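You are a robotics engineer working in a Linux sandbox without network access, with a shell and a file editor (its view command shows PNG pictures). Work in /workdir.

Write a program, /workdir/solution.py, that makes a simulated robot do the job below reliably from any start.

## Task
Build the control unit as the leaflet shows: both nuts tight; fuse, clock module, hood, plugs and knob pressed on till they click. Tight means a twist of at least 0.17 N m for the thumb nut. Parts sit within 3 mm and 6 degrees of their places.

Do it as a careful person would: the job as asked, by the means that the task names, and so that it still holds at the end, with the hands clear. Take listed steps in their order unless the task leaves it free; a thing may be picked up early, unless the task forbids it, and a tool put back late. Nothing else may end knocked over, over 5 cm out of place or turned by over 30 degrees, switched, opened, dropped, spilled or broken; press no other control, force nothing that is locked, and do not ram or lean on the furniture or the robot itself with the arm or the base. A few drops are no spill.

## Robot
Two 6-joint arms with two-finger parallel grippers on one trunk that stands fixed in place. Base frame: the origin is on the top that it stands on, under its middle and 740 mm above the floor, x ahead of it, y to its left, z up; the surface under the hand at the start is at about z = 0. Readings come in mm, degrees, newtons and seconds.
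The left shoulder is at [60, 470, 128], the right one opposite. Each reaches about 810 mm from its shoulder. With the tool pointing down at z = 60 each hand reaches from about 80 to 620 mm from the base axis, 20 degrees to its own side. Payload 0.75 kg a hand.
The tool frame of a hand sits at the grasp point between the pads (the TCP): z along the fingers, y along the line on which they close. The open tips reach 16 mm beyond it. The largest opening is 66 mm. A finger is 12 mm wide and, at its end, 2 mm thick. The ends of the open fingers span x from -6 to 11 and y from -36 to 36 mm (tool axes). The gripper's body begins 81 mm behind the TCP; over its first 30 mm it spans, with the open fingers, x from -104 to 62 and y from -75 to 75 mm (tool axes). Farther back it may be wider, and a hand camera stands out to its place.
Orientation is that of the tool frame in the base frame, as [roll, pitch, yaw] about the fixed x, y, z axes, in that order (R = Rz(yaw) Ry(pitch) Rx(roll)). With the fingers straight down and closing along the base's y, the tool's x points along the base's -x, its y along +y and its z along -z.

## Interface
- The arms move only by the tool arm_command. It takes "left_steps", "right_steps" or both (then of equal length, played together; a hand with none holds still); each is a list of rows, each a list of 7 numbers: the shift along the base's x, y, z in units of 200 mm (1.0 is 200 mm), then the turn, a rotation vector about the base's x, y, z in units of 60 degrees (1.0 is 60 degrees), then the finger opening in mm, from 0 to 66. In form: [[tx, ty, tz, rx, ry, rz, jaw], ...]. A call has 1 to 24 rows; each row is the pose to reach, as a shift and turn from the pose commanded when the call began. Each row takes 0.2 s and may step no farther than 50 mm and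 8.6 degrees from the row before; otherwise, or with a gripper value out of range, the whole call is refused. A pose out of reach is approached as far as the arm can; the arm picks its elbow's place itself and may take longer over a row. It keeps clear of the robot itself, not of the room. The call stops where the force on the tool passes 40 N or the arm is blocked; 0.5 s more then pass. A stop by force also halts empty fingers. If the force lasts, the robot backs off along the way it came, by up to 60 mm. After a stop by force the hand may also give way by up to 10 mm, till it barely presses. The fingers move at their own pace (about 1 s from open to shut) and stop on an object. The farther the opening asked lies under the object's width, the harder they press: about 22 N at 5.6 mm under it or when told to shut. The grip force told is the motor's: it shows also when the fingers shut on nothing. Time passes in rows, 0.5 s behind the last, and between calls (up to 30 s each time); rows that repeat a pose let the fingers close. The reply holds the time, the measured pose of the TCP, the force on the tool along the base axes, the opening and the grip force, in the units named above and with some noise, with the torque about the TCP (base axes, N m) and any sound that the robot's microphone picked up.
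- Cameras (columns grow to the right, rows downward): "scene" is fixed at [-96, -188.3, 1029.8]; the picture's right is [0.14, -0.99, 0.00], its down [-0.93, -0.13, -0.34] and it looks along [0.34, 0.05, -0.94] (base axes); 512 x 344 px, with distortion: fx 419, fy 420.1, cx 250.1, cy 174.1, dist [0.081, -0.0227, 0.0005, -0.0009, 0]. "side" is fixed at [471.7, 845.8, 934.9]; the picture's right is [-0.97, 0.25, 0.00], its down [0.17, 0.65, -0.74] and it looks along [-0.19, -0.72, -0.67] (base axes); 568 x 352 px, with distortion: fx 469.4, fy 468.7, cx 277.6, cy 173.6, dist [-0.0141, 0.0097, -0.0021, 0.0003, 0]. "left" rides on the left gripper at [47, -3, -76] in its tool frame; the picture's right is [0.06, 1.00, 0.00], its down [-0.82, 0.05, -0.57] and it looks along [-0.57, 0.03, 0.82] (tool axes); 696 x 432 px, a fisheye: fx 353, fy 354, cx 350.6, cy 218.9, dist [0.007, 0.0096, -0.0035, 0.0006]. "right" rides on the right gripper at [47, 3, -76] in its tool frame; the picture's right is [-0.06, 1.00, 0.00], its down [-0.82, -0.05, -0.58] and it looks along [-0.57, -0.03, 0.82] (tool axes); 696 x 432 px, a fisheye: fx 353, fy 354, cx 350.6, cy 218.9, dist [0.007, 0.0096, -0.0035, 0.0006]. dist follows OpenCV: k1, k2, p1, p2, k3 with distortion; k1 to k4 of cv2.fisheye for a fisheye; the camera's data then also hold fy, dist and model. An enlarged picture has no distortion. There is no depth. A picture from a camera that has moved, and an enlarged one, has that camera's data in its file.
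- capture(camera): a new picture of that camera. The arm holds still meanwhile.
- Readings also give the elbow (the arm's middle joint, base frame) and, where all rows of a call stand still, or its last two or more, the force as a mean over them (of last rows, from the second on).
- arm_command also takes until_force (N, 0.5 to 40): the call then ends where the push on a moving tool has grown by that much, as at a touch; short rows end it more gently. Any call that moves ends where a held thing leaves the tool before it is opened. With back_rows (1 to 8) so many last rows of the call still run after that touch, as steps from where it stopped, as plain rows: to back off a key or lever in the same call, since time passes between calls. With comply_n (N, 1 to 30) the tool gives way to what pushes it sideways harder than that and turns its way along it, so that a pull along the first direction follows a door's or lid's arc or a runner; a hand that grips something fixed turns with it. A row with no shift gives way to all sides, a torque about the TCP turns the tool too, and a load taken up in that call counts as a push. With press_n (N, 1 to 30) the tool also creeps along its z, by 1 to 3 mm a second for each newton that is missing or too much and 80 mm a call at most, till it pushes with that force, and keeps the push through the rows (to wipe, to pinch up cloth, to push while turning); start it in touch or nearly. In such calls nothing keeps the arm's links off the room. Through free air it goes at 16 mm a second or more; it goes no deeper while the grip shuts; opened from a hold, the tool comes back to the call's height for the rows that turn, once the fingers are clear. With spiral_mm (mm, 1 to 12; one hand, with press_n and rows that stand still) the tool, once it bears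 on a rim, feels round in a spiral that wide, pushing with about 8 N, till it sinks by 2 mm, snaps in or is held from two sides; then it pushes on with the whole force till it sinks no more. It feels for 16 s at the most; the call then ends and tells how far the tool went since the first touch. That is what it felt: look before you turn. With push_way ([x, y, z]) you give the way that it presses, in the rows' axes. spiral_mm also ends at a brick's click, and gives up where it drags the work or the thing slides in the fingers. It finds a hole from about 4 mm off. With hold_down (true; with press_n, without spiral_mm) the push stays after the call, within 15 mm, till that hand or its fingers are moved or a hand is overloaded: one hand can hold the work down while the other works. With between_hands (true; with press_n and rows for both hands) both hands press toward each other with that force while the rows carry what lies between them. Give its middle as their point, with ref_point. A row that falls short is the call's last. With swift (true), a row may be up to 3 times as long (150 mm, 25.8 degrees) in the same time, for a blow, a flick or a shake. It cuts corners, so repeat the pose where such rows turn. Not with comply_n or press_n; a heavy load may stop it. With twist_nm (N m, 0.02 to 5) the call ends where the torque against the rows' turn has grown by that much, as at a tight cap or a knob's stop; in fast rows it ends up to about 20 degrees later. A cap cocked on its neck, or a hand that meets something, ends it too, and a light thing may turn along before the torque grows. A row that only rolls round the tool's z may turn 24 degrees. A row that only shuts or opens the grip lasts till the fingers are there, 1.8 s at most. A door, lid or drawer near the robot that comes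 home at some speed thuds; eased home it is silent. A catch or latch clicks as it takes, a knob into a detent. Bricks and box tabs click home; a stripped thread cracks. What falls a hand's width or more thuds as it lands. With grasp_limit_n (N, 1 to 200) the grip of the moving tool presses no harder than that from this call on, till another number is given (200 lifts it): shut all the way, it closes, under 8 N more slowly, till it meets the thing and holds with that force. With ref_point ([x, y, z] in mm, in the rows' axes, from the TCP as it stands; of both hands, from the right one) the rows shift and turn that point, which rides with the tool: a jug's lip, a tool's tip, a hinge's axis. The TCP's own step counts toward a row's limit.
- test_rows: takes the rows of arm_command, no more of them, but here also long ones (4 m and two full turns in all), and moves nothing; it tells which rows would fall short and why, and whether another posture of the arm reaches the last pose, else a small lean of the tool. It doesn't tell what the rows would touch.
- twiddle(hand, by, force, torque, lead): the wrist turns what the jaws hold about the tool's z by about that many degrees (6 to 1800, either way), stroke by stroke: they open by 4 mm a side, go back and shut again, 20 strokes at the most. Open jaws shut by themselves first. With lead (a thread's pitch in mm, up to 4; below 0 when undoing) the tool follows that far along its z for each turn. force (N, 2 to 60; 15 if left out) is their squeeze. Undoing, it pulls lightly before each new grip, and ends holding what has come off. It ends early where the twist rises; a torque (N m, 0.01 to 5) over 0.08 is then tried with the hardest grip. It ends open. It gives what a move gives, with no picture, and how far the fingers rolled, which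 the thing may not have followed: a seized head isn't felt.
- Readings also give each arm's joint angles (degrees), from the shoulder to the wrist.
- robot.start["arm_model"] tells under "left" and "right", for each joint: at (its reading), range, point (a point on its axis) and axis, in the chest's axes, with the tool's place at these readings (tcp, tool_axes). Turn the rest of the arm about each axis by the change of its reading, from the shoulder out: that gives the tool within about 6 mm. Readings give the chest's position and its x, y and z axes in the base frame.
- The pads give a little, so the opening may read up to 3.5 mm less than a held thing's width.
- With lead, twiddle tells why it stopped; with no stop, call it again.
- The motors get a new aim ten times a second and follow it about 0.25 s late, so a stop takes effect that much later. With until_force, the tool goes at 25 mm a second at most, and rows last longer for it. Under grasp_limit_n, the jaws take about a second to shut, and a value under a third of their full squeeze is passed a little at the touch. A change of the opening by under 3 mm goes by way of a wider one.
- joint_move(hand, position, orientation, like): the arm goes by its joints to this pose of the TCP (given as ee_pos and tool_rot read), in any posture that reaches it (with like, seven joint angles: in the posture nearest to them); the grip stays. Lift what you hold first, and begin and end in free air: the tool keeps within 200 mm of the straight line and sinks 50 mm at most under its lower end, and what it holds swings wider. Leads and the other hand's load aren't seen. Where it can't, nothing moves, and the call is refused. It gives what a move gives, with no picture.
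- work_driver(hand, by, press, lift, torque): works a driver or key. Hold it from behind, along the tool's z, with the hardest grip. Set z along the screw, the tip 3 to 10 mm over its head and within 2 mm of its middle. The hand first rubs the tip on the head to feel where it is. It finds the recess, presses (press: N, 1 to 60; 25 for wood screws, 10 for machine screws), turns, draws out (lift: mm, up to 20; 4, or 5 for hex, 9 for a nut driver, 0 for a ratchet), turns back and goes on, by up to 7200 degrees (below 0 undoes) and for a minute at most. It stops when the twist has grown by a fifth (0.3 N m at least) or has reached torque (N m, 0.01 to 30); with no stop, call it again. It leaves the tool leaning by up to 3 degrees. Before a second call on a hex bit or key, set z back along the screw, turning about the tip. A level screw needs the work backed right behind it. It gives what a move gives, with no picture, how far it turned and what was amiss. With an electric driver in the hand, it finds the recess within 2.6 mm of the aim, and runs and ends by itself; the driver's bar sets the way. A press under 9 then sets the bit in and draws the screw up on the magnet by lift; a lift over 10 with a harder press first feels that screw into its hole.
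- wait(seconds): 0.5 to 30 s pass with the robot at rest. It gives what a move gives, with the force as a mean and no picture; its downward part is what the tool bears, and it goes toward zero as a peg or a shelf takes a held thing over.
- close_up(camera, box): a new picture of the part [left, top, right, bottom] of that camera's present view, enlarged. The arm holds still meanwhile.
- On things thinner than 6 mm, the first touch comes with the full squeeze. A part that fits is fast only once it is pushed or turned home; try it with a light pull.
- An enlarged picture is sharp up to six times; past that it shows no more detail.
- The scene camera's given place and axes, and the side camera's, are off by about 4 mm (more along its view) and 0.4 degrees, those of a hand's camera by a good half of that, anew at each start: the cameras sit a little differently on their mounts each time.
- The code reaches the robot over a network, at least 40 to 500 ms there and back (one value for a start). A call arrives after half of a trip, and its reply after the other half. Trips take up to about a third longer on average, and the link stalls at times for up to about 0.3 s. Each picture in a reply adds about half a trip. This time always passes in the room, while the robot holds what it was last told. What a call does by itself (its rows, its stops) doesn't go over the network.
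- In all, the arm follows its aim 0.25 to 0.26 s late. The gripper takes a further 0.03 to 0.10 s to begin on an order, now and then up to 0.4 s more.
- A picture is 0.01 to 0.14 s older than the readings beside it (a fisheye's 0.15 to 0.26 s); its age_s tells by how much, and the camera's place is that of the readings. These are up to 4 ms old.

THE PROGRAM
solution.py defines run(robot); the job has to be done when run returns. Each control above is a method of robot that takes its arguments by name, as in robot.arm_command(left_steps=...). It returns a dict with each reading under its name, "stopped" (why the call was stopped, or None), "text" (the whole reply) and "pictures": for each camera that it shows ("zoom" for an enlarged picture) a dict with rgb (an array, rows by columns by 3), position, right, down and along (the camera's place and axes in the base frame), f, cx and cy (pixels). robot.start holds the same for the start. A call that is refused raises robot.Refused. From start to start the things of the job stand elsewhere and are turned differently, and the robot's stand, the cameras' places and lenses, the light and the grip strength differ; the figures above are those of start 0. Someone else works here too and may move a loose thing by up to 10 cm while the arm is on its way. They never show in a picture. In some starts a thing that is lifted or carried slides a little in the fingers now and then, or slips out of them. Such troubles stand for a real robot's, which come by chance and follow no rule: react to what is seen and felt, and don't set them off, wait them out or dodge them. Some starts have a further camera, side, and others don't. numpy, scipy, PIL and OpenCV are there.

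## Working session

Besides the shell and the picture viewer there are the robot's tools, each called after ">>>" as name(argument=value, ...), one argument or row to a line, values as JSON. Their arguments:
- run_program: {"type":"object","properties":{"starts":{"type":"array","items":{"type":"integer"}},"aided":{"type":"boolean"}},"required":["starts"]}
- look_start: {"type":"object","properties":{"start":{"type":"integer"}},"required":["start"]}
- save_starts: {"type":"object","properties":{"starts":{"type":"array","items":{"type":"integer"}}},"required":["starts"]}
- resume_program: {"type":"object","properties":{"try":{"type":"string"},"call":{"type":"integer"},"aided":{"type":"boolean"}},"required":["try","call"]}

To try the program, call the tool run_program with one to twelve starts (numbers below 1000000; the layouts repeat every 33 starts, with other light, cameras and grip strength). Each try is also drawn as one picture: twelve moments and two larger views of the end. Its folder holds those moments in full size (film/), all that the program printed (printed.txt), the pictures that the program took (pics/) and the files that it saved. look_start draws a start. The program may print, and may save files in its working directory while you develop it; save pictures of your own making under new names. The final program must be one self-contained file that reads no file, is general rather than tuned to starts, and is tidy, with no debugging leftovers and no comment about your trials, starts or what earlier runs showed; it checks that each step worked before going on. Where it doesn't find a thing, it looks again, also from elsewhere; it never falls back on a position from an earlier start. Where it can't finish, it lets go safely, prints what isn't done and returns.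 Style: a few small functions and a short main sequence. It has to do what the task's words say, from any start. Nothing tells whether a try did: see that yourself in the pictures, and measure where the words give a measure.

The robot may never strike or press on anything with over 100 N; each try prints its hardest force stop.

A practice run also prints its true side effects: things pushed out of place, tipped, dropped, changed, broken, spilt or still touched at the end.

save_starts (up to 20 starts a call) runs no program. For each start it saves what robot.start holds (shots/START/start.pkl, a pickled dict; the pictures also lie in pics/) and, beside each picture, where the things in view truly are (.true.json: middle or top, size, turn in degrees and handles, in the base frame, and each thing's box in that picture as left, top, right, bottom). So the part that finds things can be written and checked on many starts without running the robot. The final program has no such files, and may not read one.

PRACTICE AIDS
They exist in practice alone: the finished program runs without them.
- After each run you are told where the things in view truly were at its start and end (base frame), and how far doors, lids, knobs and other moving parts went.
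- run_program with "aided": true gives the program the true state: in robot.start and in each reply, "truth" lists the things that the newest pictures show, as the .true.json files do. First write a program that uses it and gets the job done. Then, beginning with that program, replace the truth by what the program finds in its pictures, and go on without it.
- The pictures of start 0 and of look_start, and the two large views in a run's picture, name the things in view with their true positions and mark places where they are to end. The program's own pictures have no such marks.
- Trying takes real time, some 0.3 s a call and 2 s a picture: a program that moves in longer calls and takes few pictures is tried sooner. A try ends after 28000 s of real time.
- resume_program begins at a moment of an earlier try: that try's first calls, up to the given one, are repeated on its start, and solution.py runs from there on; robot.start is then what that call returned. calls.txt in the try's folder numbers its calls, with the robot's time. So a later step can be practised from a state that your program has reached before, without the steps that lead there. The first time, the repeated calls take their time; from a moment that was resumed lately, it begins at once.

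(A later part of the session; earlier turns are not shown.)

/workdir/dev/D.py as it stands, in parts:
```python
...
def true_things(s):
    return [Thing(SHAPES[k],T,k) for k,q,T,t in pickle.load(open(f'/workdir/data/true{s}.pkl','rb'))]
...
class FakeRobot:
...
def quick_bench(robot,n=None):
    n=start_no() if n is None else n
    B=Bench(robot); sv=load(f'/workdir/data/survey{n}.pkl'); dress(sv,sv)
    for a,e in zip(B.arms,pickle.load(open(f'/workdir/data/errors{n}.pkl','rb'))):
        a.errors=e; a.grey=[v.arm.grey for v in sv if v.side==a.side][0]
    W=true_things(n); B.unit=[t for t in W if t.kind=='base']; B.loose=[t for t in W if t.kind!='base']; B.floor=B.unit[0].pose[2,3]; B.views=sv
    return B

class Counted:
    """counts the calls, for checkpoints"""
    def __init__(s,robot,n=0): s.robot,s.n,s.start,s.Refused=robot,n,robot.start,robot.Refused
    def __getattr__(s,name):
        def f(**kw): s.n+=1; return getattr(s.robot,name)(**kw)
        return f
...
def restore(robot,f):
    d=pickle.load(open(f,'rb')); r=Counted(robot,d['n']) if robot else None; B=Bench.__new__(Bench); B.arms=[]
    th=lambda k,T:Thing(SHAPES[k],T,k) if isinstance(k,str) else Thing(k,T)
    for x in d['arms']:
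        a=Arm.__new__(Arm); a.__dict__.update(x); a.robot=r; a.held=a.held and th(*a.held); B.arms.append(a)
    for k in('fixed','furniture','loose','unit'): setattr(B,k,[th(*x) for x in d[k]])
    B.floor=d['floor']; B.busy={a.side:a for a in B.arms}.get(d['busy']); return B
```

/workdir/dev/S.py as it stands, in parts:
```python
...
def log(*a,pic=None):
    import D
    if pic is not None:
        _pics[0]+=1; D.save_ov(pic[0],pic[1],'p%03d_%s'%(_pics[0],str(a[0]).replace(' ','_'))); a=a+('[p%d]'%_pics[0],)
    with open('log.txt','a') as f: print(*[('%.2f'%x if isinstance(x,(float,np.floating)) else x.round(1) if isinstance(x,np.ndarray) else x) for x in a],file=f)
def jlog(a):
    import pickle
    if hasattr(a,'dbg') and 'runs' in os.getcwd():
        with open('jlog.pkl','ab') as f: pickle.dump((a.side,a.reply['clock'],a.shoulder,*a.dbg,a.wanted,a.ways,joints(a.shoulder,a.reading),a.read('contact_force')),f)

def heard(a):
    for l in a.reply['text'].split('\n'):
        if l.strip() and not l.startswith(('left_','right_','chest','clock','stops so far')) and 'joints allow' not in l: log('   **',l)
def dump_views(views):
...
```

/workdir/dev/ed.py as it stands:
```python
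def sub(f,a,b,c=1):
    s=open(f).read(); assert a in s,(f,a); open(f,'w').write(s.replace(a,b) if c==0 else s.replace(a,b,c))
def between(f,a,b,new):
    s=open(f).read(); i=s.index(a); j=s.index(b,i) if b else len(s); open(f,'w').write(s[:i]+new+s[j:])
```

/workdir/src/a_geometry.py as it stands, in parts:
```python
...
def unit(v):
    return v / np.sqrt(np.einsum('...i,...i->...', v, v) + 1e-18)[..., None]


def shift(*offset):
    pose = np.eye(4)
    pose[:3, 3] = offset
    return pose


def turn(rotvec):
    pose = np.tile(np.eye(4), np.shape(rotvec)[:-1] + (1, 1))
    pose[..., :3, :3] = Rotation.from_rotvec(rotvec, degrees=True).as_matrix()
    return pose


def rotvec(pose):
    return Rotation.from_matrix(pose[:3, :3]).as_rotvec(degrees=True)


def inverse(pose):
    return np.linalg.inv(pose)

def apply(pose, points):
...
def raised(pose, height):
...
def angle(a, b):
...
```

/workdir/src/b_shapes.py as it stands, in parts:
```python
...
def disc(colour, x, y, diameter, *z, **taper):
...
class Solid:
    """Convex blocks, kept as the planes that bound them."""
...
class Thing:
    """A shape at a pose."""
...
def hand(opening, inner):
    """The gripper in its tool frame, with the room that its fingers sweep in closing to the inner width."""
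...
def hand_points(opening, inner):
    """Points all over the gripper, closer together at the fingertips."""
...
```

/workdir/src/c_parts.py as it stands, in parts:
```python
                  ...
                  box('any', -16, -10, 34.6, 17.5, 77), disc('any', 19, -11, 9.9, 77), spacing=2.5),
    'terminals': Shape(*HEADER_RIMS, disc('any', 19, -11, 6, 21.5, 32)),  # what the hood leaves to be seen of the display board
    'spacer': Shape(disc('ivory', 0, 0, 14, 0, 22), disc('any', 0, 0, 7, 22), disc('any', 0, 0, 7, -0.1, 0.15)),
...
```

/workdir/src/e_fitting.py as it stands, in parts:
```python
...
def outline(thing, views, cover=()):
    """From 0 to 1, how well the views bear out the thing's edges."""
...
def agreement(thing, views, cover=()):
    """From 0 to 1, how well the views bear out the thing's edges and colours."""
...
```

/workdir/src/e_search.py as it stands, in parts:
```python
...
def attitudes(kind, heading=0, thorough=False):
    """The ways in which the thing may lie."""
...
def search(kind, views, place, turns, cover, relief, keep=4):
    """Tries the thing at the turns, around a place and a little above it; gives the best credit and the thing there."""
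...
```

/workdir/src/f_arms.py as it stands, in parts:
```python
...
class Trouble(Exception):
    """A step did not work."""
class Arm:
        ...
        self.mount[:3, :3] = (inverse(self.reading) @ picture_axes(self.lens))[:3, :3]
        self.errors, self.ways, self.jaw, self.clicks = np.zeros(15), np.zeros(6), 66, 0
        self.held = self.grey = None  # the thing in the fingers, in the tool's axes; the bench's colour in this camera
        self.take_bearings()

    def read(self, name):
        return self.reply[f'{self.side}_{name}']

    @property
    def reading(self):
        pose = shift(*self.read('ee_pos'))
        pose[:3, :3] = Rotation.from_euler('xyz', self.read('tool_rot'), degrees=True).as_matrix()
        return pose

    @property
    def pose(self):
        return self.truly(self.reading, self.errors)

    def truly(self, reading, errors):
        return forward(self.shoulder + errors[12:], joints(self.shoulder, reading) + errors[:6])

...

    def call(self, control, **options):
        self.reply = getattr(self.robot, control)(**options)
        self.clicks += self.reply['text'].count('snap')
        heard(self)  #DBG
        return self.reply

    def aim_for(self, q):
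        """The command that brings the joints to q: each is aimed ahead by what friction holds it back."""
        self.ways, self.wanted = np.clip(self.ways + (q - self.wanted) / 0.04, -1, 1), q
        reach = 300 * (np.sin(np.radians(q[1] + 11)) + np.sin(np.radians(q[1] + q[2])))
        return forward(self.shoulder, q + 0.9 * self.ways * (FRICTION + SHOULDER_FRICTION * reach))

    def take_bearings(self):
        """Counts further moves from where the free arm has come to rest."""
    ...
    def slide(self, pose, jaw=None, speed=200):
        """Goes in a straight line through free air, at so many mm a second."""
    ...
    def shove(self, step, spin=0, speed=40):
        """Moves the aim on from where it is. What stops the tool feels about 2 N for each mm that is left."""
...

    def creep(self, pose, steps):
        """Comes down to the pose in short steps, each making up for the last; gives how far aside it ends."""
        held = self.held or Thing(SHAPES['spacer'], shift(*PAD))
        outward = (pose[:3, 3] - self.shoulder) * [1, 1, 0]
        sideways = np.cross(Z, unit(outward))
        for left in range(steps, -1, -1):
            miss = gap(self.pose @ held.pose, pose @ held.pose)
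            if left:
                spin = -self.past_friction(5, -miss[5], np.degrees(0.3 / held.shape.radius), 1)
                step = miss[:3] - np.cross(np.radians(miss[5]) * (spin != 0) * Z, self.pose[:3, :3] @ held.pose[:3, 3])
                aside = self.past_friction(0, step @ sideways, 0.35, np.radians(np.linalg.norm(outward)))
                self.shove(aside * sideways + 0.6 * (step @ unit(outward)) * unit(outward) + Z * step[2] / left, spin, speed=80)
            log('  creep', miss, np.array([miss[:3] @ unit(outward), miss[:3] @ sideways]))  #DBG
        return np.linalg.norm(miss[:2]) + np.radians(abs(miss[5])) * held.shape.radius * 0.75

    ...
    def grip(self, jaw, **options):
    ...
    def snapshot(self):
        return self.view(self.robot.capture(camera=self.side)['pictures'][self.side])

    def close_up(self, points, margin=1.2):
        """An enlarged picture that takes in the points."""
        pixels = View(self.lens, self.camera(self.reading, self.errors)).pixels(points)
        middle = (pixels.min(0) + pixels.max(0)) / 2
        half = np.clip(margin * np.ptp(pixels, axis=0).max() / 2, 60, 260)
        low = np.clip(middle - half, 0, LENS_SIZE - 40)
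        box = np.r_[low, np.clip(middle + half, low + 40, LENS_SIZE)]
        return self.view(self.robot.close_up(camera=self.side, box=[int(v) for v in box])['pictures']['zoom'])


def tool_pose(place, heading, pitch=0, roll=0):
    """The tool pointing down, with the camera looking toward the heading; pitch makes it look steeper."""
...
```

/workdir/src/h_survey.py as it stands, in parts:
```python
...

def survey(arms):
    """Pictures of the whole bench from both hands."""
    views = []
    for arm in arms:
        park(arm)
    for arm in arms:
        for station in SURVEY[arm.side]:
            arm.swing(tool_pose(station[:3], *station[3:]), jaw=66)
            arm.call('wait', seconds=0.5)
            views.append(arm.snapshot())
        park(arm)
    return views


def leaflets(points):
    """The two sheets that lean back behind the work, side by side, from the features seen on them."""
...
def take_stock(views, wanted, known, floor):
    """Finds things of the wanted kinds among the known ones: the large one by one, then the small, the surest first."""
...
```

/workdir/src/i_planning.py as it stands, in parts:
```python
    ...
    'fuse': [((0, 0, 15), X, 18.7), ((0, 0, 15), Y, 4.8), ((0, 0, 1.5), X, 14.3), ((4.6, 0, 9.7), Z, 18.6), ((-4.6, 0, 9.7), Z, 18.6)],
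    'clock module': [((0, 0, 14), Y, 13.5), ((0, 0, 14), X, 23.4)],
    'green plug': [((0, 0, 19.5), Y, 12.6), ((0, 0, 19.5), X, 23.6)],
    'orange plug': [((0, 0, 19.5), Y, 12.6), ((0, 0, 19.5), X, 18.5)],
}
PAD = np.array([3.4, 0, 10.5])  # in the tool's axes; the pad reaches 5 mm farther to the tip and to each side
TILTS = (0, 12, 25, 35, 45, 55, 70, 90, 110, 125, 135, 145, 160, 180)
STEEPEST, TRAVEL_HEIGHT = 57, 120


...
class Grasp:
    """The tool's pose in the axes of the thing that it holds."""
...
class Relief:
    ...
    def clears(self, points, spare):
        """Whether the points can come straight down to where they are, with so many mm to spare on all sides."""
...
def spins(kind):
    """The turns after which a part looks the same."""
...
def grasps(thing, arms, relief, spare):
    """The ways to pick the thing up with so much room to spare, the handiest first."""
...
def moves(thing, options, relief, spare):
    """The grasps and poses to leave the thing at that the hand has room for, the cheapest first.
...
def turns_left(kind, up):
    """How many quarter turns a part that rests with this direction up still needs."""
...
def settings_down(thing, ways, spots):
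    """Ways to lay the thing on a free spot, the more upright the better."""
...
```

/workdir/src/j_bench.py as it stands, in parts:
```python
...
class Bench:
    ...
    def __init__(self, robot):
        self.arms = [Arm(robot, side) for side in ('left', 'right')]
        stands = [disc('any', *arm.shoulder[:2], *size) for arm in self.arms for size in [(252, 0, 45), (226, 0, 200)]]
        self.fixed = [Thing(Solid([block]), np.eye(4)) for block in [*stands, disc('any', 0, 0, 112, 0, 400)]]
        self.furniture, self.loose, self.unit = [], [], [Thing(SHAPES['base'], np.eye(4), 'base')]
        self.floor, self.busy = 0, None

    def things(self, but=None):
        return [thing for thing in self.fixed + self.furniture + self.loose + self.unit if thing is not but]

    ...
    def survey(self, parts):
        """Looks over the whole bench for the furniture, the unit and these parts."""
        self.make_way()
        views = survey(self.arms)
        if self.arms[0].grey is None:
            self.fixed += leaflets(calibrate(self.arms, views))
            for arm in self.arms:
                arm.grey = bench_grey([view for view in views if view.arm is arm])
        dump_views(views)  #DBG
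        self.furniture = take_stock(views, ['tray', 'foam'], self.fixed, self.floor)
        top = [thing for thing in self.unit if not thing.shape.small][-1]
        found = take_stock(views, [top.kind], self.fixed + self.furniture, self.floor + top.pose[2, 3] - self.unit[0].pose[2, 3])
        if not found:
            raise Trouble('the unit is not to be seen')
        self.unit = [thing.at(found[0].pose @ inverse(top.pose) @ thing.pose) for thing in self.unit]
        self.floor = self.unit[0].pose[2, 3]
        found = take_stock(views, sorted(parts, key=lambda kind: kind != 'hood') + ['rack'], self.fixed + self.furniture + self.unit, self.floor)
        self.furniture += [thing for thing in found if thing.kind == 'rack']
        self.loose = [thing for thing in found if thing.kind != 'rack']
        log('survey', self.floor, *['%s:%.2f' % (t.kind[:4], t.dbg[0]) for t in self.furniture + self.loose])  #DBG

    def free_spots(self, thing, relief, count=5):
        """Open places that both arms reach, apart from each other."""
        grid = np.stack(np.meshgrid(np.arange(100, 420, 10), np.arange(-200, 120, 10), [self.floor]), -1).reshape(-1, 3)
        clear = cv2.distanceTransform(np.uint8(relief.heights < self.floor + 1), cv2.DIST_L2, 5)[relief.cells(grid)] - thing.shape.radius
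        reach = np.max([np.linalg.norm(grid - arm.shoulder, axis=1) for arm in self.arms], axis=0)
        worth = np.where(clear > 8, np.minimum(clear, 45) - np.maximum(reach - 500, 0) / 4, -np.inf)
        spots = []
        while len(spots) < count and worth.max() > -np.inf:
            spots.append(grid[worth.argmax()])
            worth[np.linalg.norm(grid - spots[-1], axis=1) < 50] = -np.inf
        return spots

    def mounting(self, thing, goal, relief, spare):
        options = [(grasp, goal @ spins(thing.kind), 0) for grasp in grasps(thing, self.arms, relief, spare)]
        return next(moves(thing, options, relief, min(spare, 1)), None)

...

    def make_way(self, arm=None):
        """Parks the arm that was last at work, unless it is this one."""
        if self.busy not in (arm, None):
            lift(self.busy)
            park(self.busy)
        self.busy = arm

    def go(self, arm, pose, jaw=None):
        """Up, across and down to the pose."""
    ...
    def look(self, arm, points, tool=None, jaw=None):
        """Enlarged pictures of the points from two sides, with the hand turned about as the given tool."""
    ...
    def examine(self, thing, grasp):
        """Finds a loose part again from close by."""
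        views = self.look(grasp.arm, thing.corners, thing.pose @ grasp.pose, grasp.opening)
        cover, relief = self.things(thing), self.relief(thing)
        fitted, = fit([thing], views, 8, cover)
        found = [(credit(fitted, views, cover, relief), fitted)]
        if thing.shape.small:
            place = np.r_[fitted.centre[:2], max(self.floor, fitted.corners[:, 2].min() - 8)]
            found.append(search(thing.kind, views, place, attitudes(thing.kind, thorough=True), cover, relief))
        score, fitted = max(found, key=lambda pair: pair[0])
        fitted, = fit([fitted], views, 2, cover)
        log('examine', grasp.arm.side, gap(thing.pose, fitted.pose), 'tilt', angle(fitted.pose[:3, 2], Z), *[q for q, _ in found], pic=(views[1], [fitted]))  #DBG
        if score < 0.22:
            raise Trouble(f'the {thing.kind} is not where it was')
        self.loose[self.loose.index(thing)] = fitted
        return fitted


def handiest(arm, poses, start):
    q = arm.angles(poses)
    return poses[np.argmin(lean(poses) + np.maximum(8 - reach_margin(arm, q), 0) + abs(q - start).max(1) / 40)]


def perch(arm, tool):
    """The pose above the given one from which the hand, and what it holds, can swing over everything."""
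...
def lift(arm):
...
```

View /workdir/pics/m1.png

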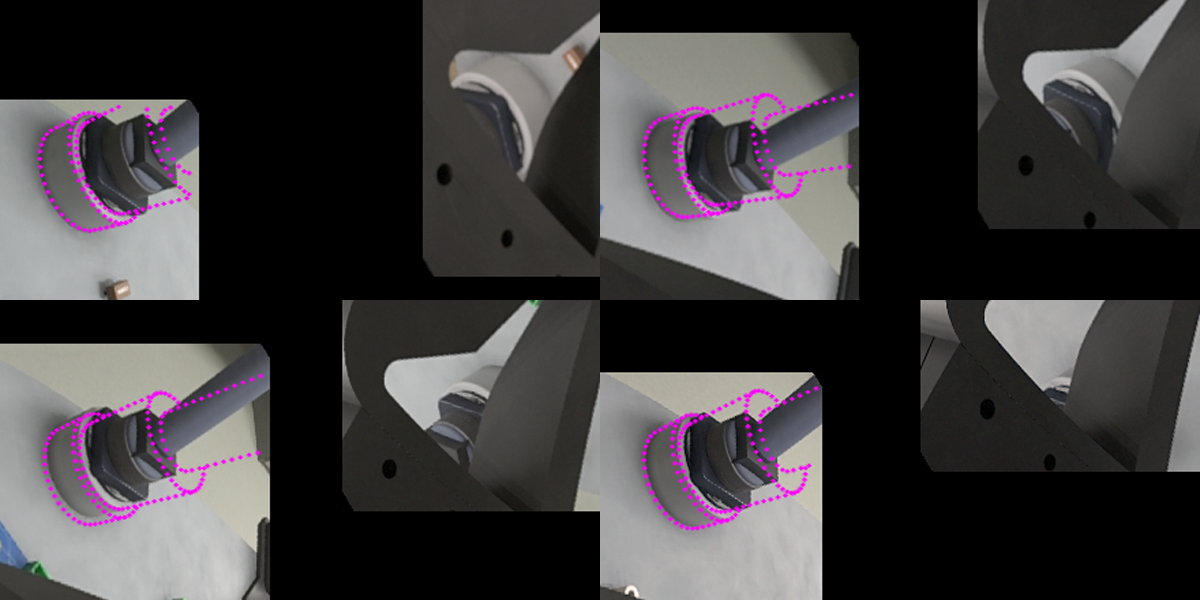

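```bash
cd /workdir && python3 - <<'E'
import sys; sys.path.insert(0,'dev')
from ed import *
f='src/f_arms.py'
sub(f,"""    def truly(self, reading, errors):""","""    @property
    def load(self):
        return self.read('contact_force')[2]

    def truly(self, reading, errors):""")
between(f,"    def call(self, control","    def aim_for","""    def ask(self, control, **options):
        reply = getattr(self.robot, control)(**options)
        self.clicks += reply['text'].count('snap')
        heard(reply)  #DBG
        return reply

    def call(self, control, **options):
        self.reply = self.ask(control, **options)

""")
sub(f,"self.view(self.robot.capture(camera=self.side)","self.view(self.ask('capture', camera=self.side)")
sub(f,"self.view(self.robot.close_up(camera=self.side,","self.view(self.ask('close_up', camera=self.side,")
sub(f,"""    def creep(self, pose, steps):""",'''    def bear(self, height, force, stride=5):
        """Goes down till the tool is at that height, or bears with that force, or something clicks."""
        clicks = self.clicks
        for _ in range(12):
            left = self.pose[2, 3] - height
            if left < 0.6 or self.load > force or self.clicks > clicks:
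                return
            self.shove(-Z * np.clip(left + 0.5, 2, stride), speed=5 * stride)
            log('  bear', self.pose[2, 3] - height, self.read('contact_force'))  #DBG

    def ease(self):
        """Stops pressing."""
        if self.load > 5:
            self.shove(Z * (self.load - 3) / 1.6)
        self.take_bearings()

    def creep(self, pose, steps):''')
sub('dev/S.py',"""def heard(a):
    for l in a.reply['text'].split('\\n'):""","""def heard(reply):
    for l in reply['text'].split('\\n'):""")
sub('dev/S.py',"and 'joints allow' not in l","and 'joints allow' not in l and ('pics/' not in l)")

f='src/i_planning.py'
sub(f,"STEEPEST, TRAVEL_HEIGHT = 57, 120","STEEPEST, TRAVEL_HEIGHT = 57, 120\nSTEADY_REACH = 600  # an arm stretched farther is too unsteady to fit a part")

f='src/j_bench.py'
between(f,"        stands = [","    def things(",'''        stands = [disc('any', *arm.shoulder[:2], width, 0, height) for arm in self.arms for width, height in [(252, 45), (226, 200)]]
        mast = [disc('any', 0, 0, width, 0, height) for width, height in [(128, 45), (96, 120), (50, 400)]]
        self.fixed = [Thing(Solid([block]), np.eye(4)) for block in stands + mast]
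        self.furniture, self.loose, self.unit = [], [], [Thing(SHAPES['base'], np.eye(4), 'base')]
        self.floor, self.busy = 0, None
        self.random, self.failures = np.random.default_rng(0), 0  # after failures, other ways are tried

    @property
    def base(self):
        return self.unit[0]

    @property
    def top(self):
        return [thing for thing in self.unit if not thing.shape.small][-1]

    @property
    def clicks(self):
        return sum(arm.clicks for arm in self.arms)

    def nearer_arm(self, point):
        return min(self.arms, key=lambda arm: np.linalg.norm(point - arm.shoulder))

''')
sub(f,"views = survey(self.arms)","views = survey(self.arms, self.random.uniform(-20, 20, 3) * [1, 1, 0.5] * (self.failures > 1))")
between(f,"        top = [thing for thing in self.unit","        found = take_stock(views, sorted",'''        found = take_stock(views, [self.top.kind], self.fixed + self.furniture, self.floor + self.top.pose[2, 3] - self.base.pose[2, 3])
        if not found:
            raise Trouble('the unit is not to be seen')
        self.unit = carried(self.unit, self.top.pose, found[0].pose)
        self.floor = self.base.pose[2, 3]
''')
sub(f,"""    def free_spots(""",'''    def track(self, views, cover=()):
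        """Finds the unit anew in close views, for it slides on the bench."""
        found = []
        for x, y in [(0, 0), *itertools.product((-6, 6), repeat=2), (12, 0), (-12, 0), (0, 12), (0, -12)]:
            things = carried(self.unit, np.eye(4), shift(x, y, 0))
            large = [things[0]] + [thing for thing in things[1:] if thing.kind == self.top.kind]
            others = [*cover, *(thing for thing in things if thing not in large)]
            fitted = fit(large, views, 5, others, spread=(3, 3, 0.7, 0.2, 0.2, 3))
            found.append((outline(fitted[-1], views, [*others, *fitted]), fitted[0].pose))
            if found[0][0] > 0.5:
                break
        score, pose = max(found, key=lambda pair: pair[0])
        log('track', gap(self.base.pose, pose), *[q for q, _ in found], pic=(views[-1], [*views[-1].cover[1:], *carried(self.unit, self.base.pose, pose)]))  #DBG
        if score < 0.2:
            raise Trouble('the unit is not where it was')
        self.unit = carried(self.unit, self.base.pose, pose)

    def free_spots(''')
between(f,"    def mounting(","    def make_way",'''    def grasps(self, thing, relief, spare):
        ways = grasps(thing, self.arms, relief, spare)
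        for grasp in ways:
            grasp.cost += self.random.uniform(0, 2 * self.failures)
        return ways

    def mounting(self, thing, goal, relief, spare):
        reach = {arm: np.linalg.norm((goal[:3, 3] - arm.shoulder)[:2]) for arm in self.arms}
        options = [(grasp, goal @ spins(thing.kind), reach[grasp.arm] / 100) for grasp in self.grasps(thing, relief, spare)
                   if reach[grasp.arm] < max(STEADY_REACH, min(reach.values()) + 1)]
        return next(moves(thing, options, relief, min(spare, 1)), None)

    def layings(self, thing, ways, relief):
        return moves(thing, settings_down(thing, ways, self.free_spots(thing, relief)), relief, 3)

    def plan(self, thing, goal):
        """A grasp, the pose to take the thing to, and whether that is the goal or only a spot to grasp it anew."""
        relief, left = self.relief(thing), turns_left(thing.kind, thing.pose[2, :3])
        for spare in (2, 0, -3):
            move = self.mounting(thing, goal, relief, spare)
            if move:
                return *move, True
            for grasp, pose in itertools.islice(self.layings(thing, self.grasps(thing, relief, spare)[:60], relief), 12):
                after = turns_left(thing.kind, pose[2, :3])
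                if after < left or after == left > 0 and np.linalg.norm(thing.at(pose).centre - thing.centre) > 30 or (
                        self.mounting(thing.at(pose), goal, relief, 2)):
                    return grasp, pose, False
        raise Trouble(f'there is no way to grasp the {thing.kind}')

''')
sub(f,"""def handiest(""",'''    def strays(self, kind):
        """Looks for such a part lying on the unit."""
        views = self.look(self.nearer_arm(self.base.centre), np.vstack([thing.corners for thing in self.unit]), jaw=66)
        self.track(views)
        level, heading = self.base.own(apply(self.top.pose, self.top.shape.blocks[0][2]))[0, 2], rotvec(self.base.pose)[2]
        if SHAPES[kind].small:
            places, turns = itertools.product(range(-72, 73, 24), (-12, 12), [level]), attitudes(kind, thorough=True)
        else:
            places, turns = [(0, 0, z) for z in np.arange(level, 80, 16)], sum((attitudes(kind, heading + spin) for spin in (-8, 0, 8)), [])
        relief = self.relief()
        found = [search(kind, views, place, turns, self.unit, relief) for place in apply(self.base.pose, list(places))]
        found = [(score, thing) for score, thing in found if all(np.linalg.norm(thing.centre - part.centre) > 9 for part in self.unit)]
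        log('strays', *[q for q, _ in found])  #DBG
        return [thing for score, thing in sorted(found, key=lambda pair: -pair[0])[:1] if score > 0.25]


def carried(things, start, end):
    """The things, moved along with a frame that goes from one pose to another."""
    return [thing.at(end @ inverse(start) @ thing.pose) for thing in things]


def handiest(''')
sub(f,"        return fitted\n\n\n    def strays","        return fitted\n\n    def strays")
f='src/h_survey.py'
sub(f,"def survey(arms):","def survey(arms, aside):")
sub(f,"tool_pose(station[:3], *station[3:])","tool_pose(station[:3] + aside, *station[3:])")
sub('dev/D.py',"    B.floor=d['floor'];","    B.random,B.failures=np.random.default_rng(0),0; B.floor=d['floor'];")
between('dev/D.py',"    W=true_things(n); B.unit","\nclass Counted","""    W=true_things(n); B.unit=[t for t in W if t.kind=='base']; B.loose=[t for t in W if t.kind!='base']; B.floor=B.unit[0].pose[2,3]; B.views=sv
    F=[Thing(SHAPES[k],T,k) for k,T in pickle.load(open(f'/workdir/data/found{n}.pkl','rb'))]
    B.furniture=[t for t in F if t.kind in FURNITURE]; B.fixed+=leaflets(pickle.load(open(f'/workdir/data/cloud{n}.pkl','rb')))
    return B
""")
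E
cat > src/k_handling.py <<'E'


# ---------------------------------------------------------------- picking up and setting down

def pick(bench, thing, grasp):
    """Takes a loose part, after a last look at it from just above."""
    arm, cover = grasp.arm, bench.things(thing)
    bench.go(arm, raised(thing.pose @ grasp.pose, 35), grasp.opening)
    views = [arm.close_up(thing.corners, 1.5)]
    fitted, = fit([thing], views, 4, cover, (3, 3, 0.1, 0.3, 0.3, 0.01 if thing.kind in ROUND else 3))
    log('hover', gap(thing.pose, fitted.pose), outline(fitted, views, cover), 'tilt', angle(-(thing.pose @ grasp.pose)[:3, 2], Z), grasp.pose[:3, 3], pic=(views[0], [fitted]))  #DBG
    if outline(fitted, views, cover) < 0.2:
        raise Trouble(f'the {thing.kind} is not where it was')
    tool = fitted.pose @ grasp.pose
    arm.slide(raised(tool, 20), speed=80)
    arm.creep(tool, 2)
    arm.bear(tool[2, 3] + 0.3, 5, 3)
    arm.ease()
    arm.grip(0)
    log('shut', gap(tool, arm.pose), arm.read('opening'), grasp.width)  #DBG
    if abs(arm.read('opening') - grasp.width + 1) > 3:
        raise Trouble(f'the fingers missed the {thing.kind}')
    arm.held = thing.at(shift(*(inverse(arm.pose) @ tool)[:3, 3] * [1, 0, 1]) @ inverse(grasp.pose))
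    bench.loose.remove(thing)
    arm.slide(raised(arm.pose, 20), speed=50)


def look_in_hand(arm, points=()):
    """Sees how the held part sits in the fingers, in a picture that also takes in the points."""
    view = arm.close_up(np.vstack([apply(arm.pose, arm.held.corners), *points]), 1.4)
    expected, found = view.cover.pop(), []
    for pitch, slid in itertools.product((0, -12, 12, -24, 24), (0, 5)):
        start = expected.at(view.tool @ shift(*PAD + Z * slid) @ turn(Y * pitch) @ shift(*-PAD) @ arm.held.pose)
        thing, = fit([start], [view], 4 if start.shape.small else 8, spread=(2, 0.7, 1.5, 2, 6, 2), axes=view.tool)
        found.append((outline(thing, [view]) * (0.9 if found else 1), thing))
        if found[0][0] > 0.6:
            break
    score, thing = max(found, key=lambda pair: pair[0])
    log('in hand', gap(inverse(view.tool) @ expected.pose @ shift(*expected.shape.centre), inverse(view.tool) @ thing.pose @ shift(*thing.shape.centre)), *[q for q, _ in found], arm.read('opening'), pic=(view, [thing]))  #DBG
    if score < 0.25 or arm.read('opening') < 2:
        raise Trouble(f'the {thing.kind} is not in the fingers as it was')
    arm.held = thing.at(inverse(view.tool) @ thing.pose)
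    view.cover.append(thing)
    return view


def let_go(arm):
    """Opens the fingers a little and rises."""
    arm.ease()
    arm.held = None
    arm.grip(arm.read('opening') + 8)
    arm.slide(raised(arm.pose, 25), speed=60)


def set_down(bench, arm, pose):
    thing, tool = arm.held.at(pose), pose @ inverse(arm.held.pose)
    bench.go(arm, raised(tool, 25))
    arm.creep(raised(tool, 5), 2)
    arm.bear(tool[2, 3] - 1.5, 4.5, 4)
    log('down', gap(tool, arm.pose))  #DBG
    let_go(arm)
    bench.loose.append(thing)
    return thing


def fetch(bench, kind, place):
    """Picks up such a part, setting it down and grasping it anew till it is held so that it can be mounted.

    Gives the arm, and the place turned as the part will sit there.
    """
    parts = [thing for thing in bench.loose if thing.kind == kind]
    if not parts:
        raise Trouble(f'no {kind} is to be seen')
    thing, goal = min(parts, key=lambda part: np.linalg.norm(part.centre - bench.base.centre)), bench.base.pose @ place
    for _ in range(5):
        thing = bench.examine(thing, bench.plan(thing, goal)[0])
        grasp, pose, final = bench.plan(thing, goal)
        pick(bench, thing, grasp)
        if final:
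            return grasp.arm, inverse(bench.base.pose) @ pose
        thing = set_down(bench, grasp.arm, pose)
    raise Trouble(f'the {kind} could not be turned upright')


def free_hand(bench):
    """Lays what the working hand holds on a free spot, and lifts the hand."""
    arm = bench.busy
    if arm and arm.held and arm.read('opening') > 2:
        lift(arm)
        thing, width = arm.held.at(arm.pose @ arm.held.pose), arm.read('opening')
        for _, pose in bench.layings(thing, [Grasp(arm, inverse(arm.held.pose), width, width, 0)], bench.relief()):
            set_down(bench, arm, pose)
            return
    if arm:
        let_go(arm)


# ---------------------------------------------------------------- mounting

CLICKING = ('fuse', 'clock module', 'hood', 'green plug', 'orange plug', 'knob')


def guide_for(bench, kind):
    """That piece of the unit which guides such a part, and what may hide it."""
    if bench.top.kind == 'hood':
        display = [thing for thing in bench.unit if 'board' in thing.kind][-1]
        return Thing(SHAPES['terminals'], display.pose), bench.unit[bench.unit.index(bench.top) + 1:]
    guide = bench.top if kind in CLICKING and kind != 'hood' else bench.base
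    return guide, [thing for thing in bench.unit if thing is not guide]


def line_up(bench, arm, place, entry):
    """Brings the held part over its place and measures both; gives the tool's pose with the part at home."""
    tool, small = bench.base.pose @ place @ inverse(arm.held.pose), arm.held.shape.small
    corners, whole = apply(tool, arm.held.corners), np.vstack([thing.corners for thing in bench.unit])
    height = entry + 22 if small else max(entry + 22, whole[:, 2].max() - corners[:, 2].min() + 12)
    bench.go(arm, shift(*tool[:3, 1] * [1, 1, 0] * (40 if small else 70)) @ perch(arm, raised(tool, height)))
    views = [arm.close_up(whole)]
    if small:
        arm.slide(perch(arm, raised(tool, height)))
    arm.slide(raised(tool, height), speed=100)
    views.append(look_in_hand(arm, [corners]))
    bench.track(views)
    guide, cover = guide_for(bench, arm.held.kind)
    fitted, = fit([guide], views, 1.5, cover, (0.5, 0.5, 0.1, 0.1, 0.1, 0.3))
    log('guide', gap(guide.pose, fitted.pose), outline(fitted, views, cover))  #DBG
    return fitted.pose @ inverse(guide.pose) @ bench.base.pose @ place @ inverse(arm.held.pose)


def close_in(arm, tool):
    """Creeps down to the pose, starting anew till the tool ends right on it."""
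    for attempt in range(5):
        if attempt or angle(arm.pose[:3, 2], tool[:3, 2]) > 1.5:
            height = max(arm.pose[2, 3] - tool[2, 3], 18)
            arm.take_bearings()
            arm.slide(raised(tool, height + 14), speed=80)
            arm.slide(raised(tool, height), speed=80)
        miss = arm.creep(tool, 4)
        log(' close in', miss, gap(tool, arm.pose))  #DBG
        if miss < 0.7 + 0.1 * attempt:
            return


def thread_on(bench, arm, place, entry):
    """Gets the held part into its guide, trying anew where it meets the rim; gives the tool's height at home."""
    kind, clicks = arm.held.kind, arm.clicks
    for attempt in range(6):
        aside = shift(*turn(Z * 90 * attempt)[:3, 0] * 0.8 * (attempt > 1))
        tool = line_up(bench, arm, place, entry)
        home = tool @ arm.held.pose
        close_in(arm, aside @ raised(tool, entry + 2))
        arm.bear(tool[2, 3] + entry - 4.5, 13 if kind in CLICKING else 7, 6.5)
        if arm.clicks > clicks:
            return tool[2, 3]
        look_in_hand(arm)
        ends = apply(inverse(home) @ arm.pose @ arm.held.pose, np.outer([-0.35, 0.35], X * arm.held.shape.size))
        ends = apply(arm.pose @ arm.held.pose @ inverse(home), apply(home, np.outer([-0.35, 0.35], X * arm.held.shape.size)))
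        depths = apply(home, np.outer([-0.35, 0.35], X * arm.held.shape.size))[:, 2] + entry - ends[:, 2]
        log('probe', gap(home, arm.pose @ arm.held.pose), depths, arm.read('contact_force'))  #DBG
        if depths.min() > 1.7:
            return (home @ inverse(arm.held.pose))[2, 3]
        arm.ease()
        arm.slide(raised(arm.pose, 20), speed=50)
    raise Trouble(f'the {kind} does not go in')


def mount(bench, kind, place, entry):
    """Fetches such a part, lowers it to its place, presses it there if it is one that clicks, and lets go."""
    arm, place = fetch(bench, kind, place)
    clicks = arm.clicks
    height = thread_on(bench, arm, place, entry)
    if kind in CLICKING and arm.clicks == clicks:
        arm.bear(height - 6, 22)
    elif kind not in CLICKING:
        arm.bear(height + 0.5, 7, 14)
    log('home', arm.pose[2, 3] - height, arm.read('contact_force'))  #DBG
    let_go(arm)


def press(bench, point):
    """Presses on a point with the shut fingertips till something clicks."""
    arm, relief = bench.nearer_arm(point), bench.relief()
    poses = [tool_pose(point, heading) @ shift(-PAD[0], 0, -15.5) for heading in range(0, 360, 15)]
    poses = [pose for pose in poses if relief.clears(apply(raised(pose, 9), hand_points(0, 0)), 1)] or poses
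    tool = handiest(arm, np.array(poses), arm.wanted)
    bench.go(arm, raised(tool, 22), 0)
    close_in(arm, raised(tool, 3))
    arm.bear(tool[2, 3] - 14, 24)
    arm.ease()
    arm.slide(raised(arm.pose, 20), speed=50)


def inspect(bench, kind, place, entry):
    """Looks at a place on the unit; gives how high above it such a part stands there, or None if none does."""
    part = Thing(SHAPES[kind], bench.base.pose @ place, kind)
    arm = bench.busy or bench.nearer_arm(part.centre)
    views = bench.look(arm, apply(part.pose, part.shape.centre + (part.shape.corners - part.shape.centre) * (3 if part.shape.small else 1)), jaw=66)
    bench.track(views, [part])
    home = bench.base.pose @ place
    starts = [part.at(raised(home, height)) for height in ([0, entry / 2, entry] if entry < 15 else [0])]
    found = [fit(fit([start], views, 4, bench.unit), views, 2, bench.unit)[0] for start in starts]
    seen_part = max(found, key=lambda thing: agreement(thing, views, bench.unit))
    miss = gap(home, seen_part.pose)
    log('placed', miss, outline(seen_part, views, bench.unit), agreement(seen_part, views, bench.unit), pic=(views[0], [seen_part, *bench.unit]))  #DBG
    askew = max(angle(seen_part.pose[:3, 2], home[:3, 2]), abs(miss[5]) * (kind not in ROUND))
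    aside = np.linalg.norm((seen_part.centre - part.at(home).centre)[:2])
    if agreement(seen_part, views, bench.unit) > 0.2 and aside < 2.7 and askew < (9 if part.shape.small else 4):
        return miss[2]
E
sed -i '/ends = apply(inverse(home) @ arm.pose @ arm.held.pose, np.outer/d' src/k_handling.py
python3 - <<'E'
import sys; sys.path.insert(0,'/workdir/dev')
from ed import *
between('/workdir/src/k_handling.py',"        ends = apply(arm.pose @ arm.held.pose @ inverse(home)","        log('probe'","""        ends = np.outer([-0.35, 0.35], X * arm.held.shape.size)
        depths = entry - (apply(arm.pose @ arm.held.pose, ends) - apply(home, ends))[:, 2]
""")
E
cat > dev/t_plan.py <<'E'
import sys; sys.path[:0]=['/workdir/dev']
from D import *
for s in map(int,sys.argv[1:]):
    B=quick_bench(FakeRobot(s),s); out=[]; t0=time.time()
    for kind,p,_ in STEPS:
        goal=B.base.pose@shift(*p); c=[t for t in B.loose if t.kind==kind]; txt=kind[:2]+':'
        if not c: B.unit.append(Thing(SHAPES[kind],goal,kind)); continue
        t=min(c,key=lambda part: np.linalg.norm(part.centre - B.base.centre))
        for i in range(4):
            try: g,pose,final=B.plan(t,goal)
            except Trouble as e: txt+='FAIL'; break
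            a,b=angle(-(t.pose@g.pose)[:3,2],Z),angle(-(pose@g.pose)[:3,2],Z)
            txt+=g.arm.side[0]+('%d/%d'%(a,b) if max(a,b)>9 else '')+('' if final else '>'); B.loose.remove(t); t=t.at(pose); B.loose.append(t)
            if final: break
        B.loose.remove(t); B.unit.append(t.at(goal)); out.append(txt)
    print(s,'%.0fs'%(time.time()-t0),' '.join(out),flush=True)
E
(python3 dev/t_plan.py 0 1 2 3 4 5 6 > /tmp/p1 2>&1 &  python3 dev/t_plan.py 7 9 10 11 14 16 17 > /tmp/p2 2>&1; wait); cat /tmp/p1 /tmp/p2
```

```text
0 6s su:r fu:r43/45 sp:r sp:l lo:FAIL cl:r sp:l sp:l di:r nu:r nu:l ho:r gr:r or:l kn:r
1 5s su:r fu:l>r34/54 sp:r sp:r40/44 lo:r25/25 cl:l13/12 sp:r sp:l di:r nu:r nu:l ho:r gr:r or:r kn:r
2 8s su:r fu:r>r34/54 sp:r sp:r lo:r6/12>r cl:r sp:l>r sp:r45/44 di:r nu:r nu:r24/24 ho:r gr:r or:r46/44 kn:r
3 7s su:r fu:l44/44 sp:l sp:r lo:r cl:l sp:l sp:l>r di:r nu:l nu:l>r ho:r gr:l or:r kn:l7/11
4 8s su:r fu:r37/54 sp:l sp:l53/35>r lo:r cl:l>r>r54/34 sp:l sp:l>r di:r nu:r nu:r ho:r gr:r or:r kn:r2/12
5 8s su:r fu:FAIL sp:r sp:r lo:r cl:l>r sp:r30/55 sp:l13/11 di:r10/11 nu:r nu:r13/11 ho:r gr:r46/44 or:l>r35/54 kn:l9/11
6 5s su:r18/0 fu:l>r44/44 sp:l sp:r lo:r9/0 cl:r sp:l50/35 sp:r24/24 di:r nu:r nu:r25/24 ho:FAIL gr:l or:r12/11 kn:r
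7 5s su:r fu:r>r34/54 sp:r25/24 sp:l lo:r cl:r sp:r23/24 sp:l41/54 di:r nu:r32/25 nu:l ho:r gr:l13/11 or:l kn:l49/34
9 10s su:r fu:FAIL sp:r sp:r lo:r cl:r sp:r24/24 sp:l di:r nu:r nu:l ho:r gr:l33/35>r>r>r> or:l11/12 kn:l
10 7s su:r fu:l>l54/35 sp:l sp:l13/11 lo:r cl:l sp:l sp:l10/11 di:r nu:l nu:r ho:r gr:l or:l14/11 kn:r9/0
11 8s su:r fu:l>r54/34 sp:r sp:r lo:r9/0 cl:r sp:l sp:l>r di:r nu:l nu:l35/55>r20/20>r>r34/54 ho:r gr:r or:l12/11 kn:r
14 6s su:r fu:FAIL sp:r sp:l33/55>r lo:r cl:r sp:l>l54/34 sp:l di:r nu:r nu:l ho:r gr:r or:l11/11 kn:r
16 6s su:r fu:l12/11>l54/34 sp:r sp:r lo:r cl:r sp:l sp:l>r di:r22/0 nu:r nu:r ho:r gr:r12/11 or:l27/25 kn:r12/11
17 4s su:r fu:r35/54 sp:r sp:r lo:r cl:l sp:r sp:r11/12 di:r nu:r nu:r35/35 ho:r gr:l or:r kn:r
```

```bash
cd /workdir && ls && wc -l src/*.py dev/*.py
```

```text
bak
data
data_old
dev
pics
runs
shots
solution.py
src
start0
    97 src/a_geometry.py
   172 src/b_shapes.py
    63 src/c_parts.py
    58 src/d_views.py
   108 src/e_fitting.py
   164 src/e_search.py
   189 src/f_arms.py
    81 src/g_calibration.py
    74 src/h_survey.py
   137 src/i_planning.py
   197 src/j_bench.py
   207 src/k_handling.py
    32 src/m_main.py
    83 dev/D.py
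    24 dev/S.py
    74 dev/ba.py
     4 dev/ed.py
    23 dev/fit1.py
    18 dev/fit2.py
    28 dev/fit3.py
    29 dev/kin.py
    13 dev/mont.py
     8 dev/show.py
    40 dev/sol_steps1.py
    23 dev/t_blob.py
    44 dev/t_cal.py
    56 dev/t_cal2.py
    19 dev/t_col.py
    57 dev/t_dims.py
    28 dev/t_find.py
    23 dev/t_fit.py
    15 dev/t_fit2.py
    19 dev/t_fit3.py
    16 dev/t_furn.py
    32 dev/t_furn2.py
    14 dev/t_grip.py
    30 dev/t_inv.py
    11 dev/t_jl.py
    18 dev/t_jr.py
     9 dev/t_map.py
    15 dev/t_meas.py
     5 dev/t_mot.py
    17 dev/t_ortho.py
    17 dev/t_ov.py
    16 dev/t_plan.py
    10 dev/t_recal.py
    14 dev/t_scale.py
    18 dev/t_seed.py
    17 dev/t_seed2.py
    12 dev/t_show.py
    36 dev/t_survey.py
    23 dev/t_true.py
    13 dev/t_wall.py
    48 dev/xl.py
  2598 total
```

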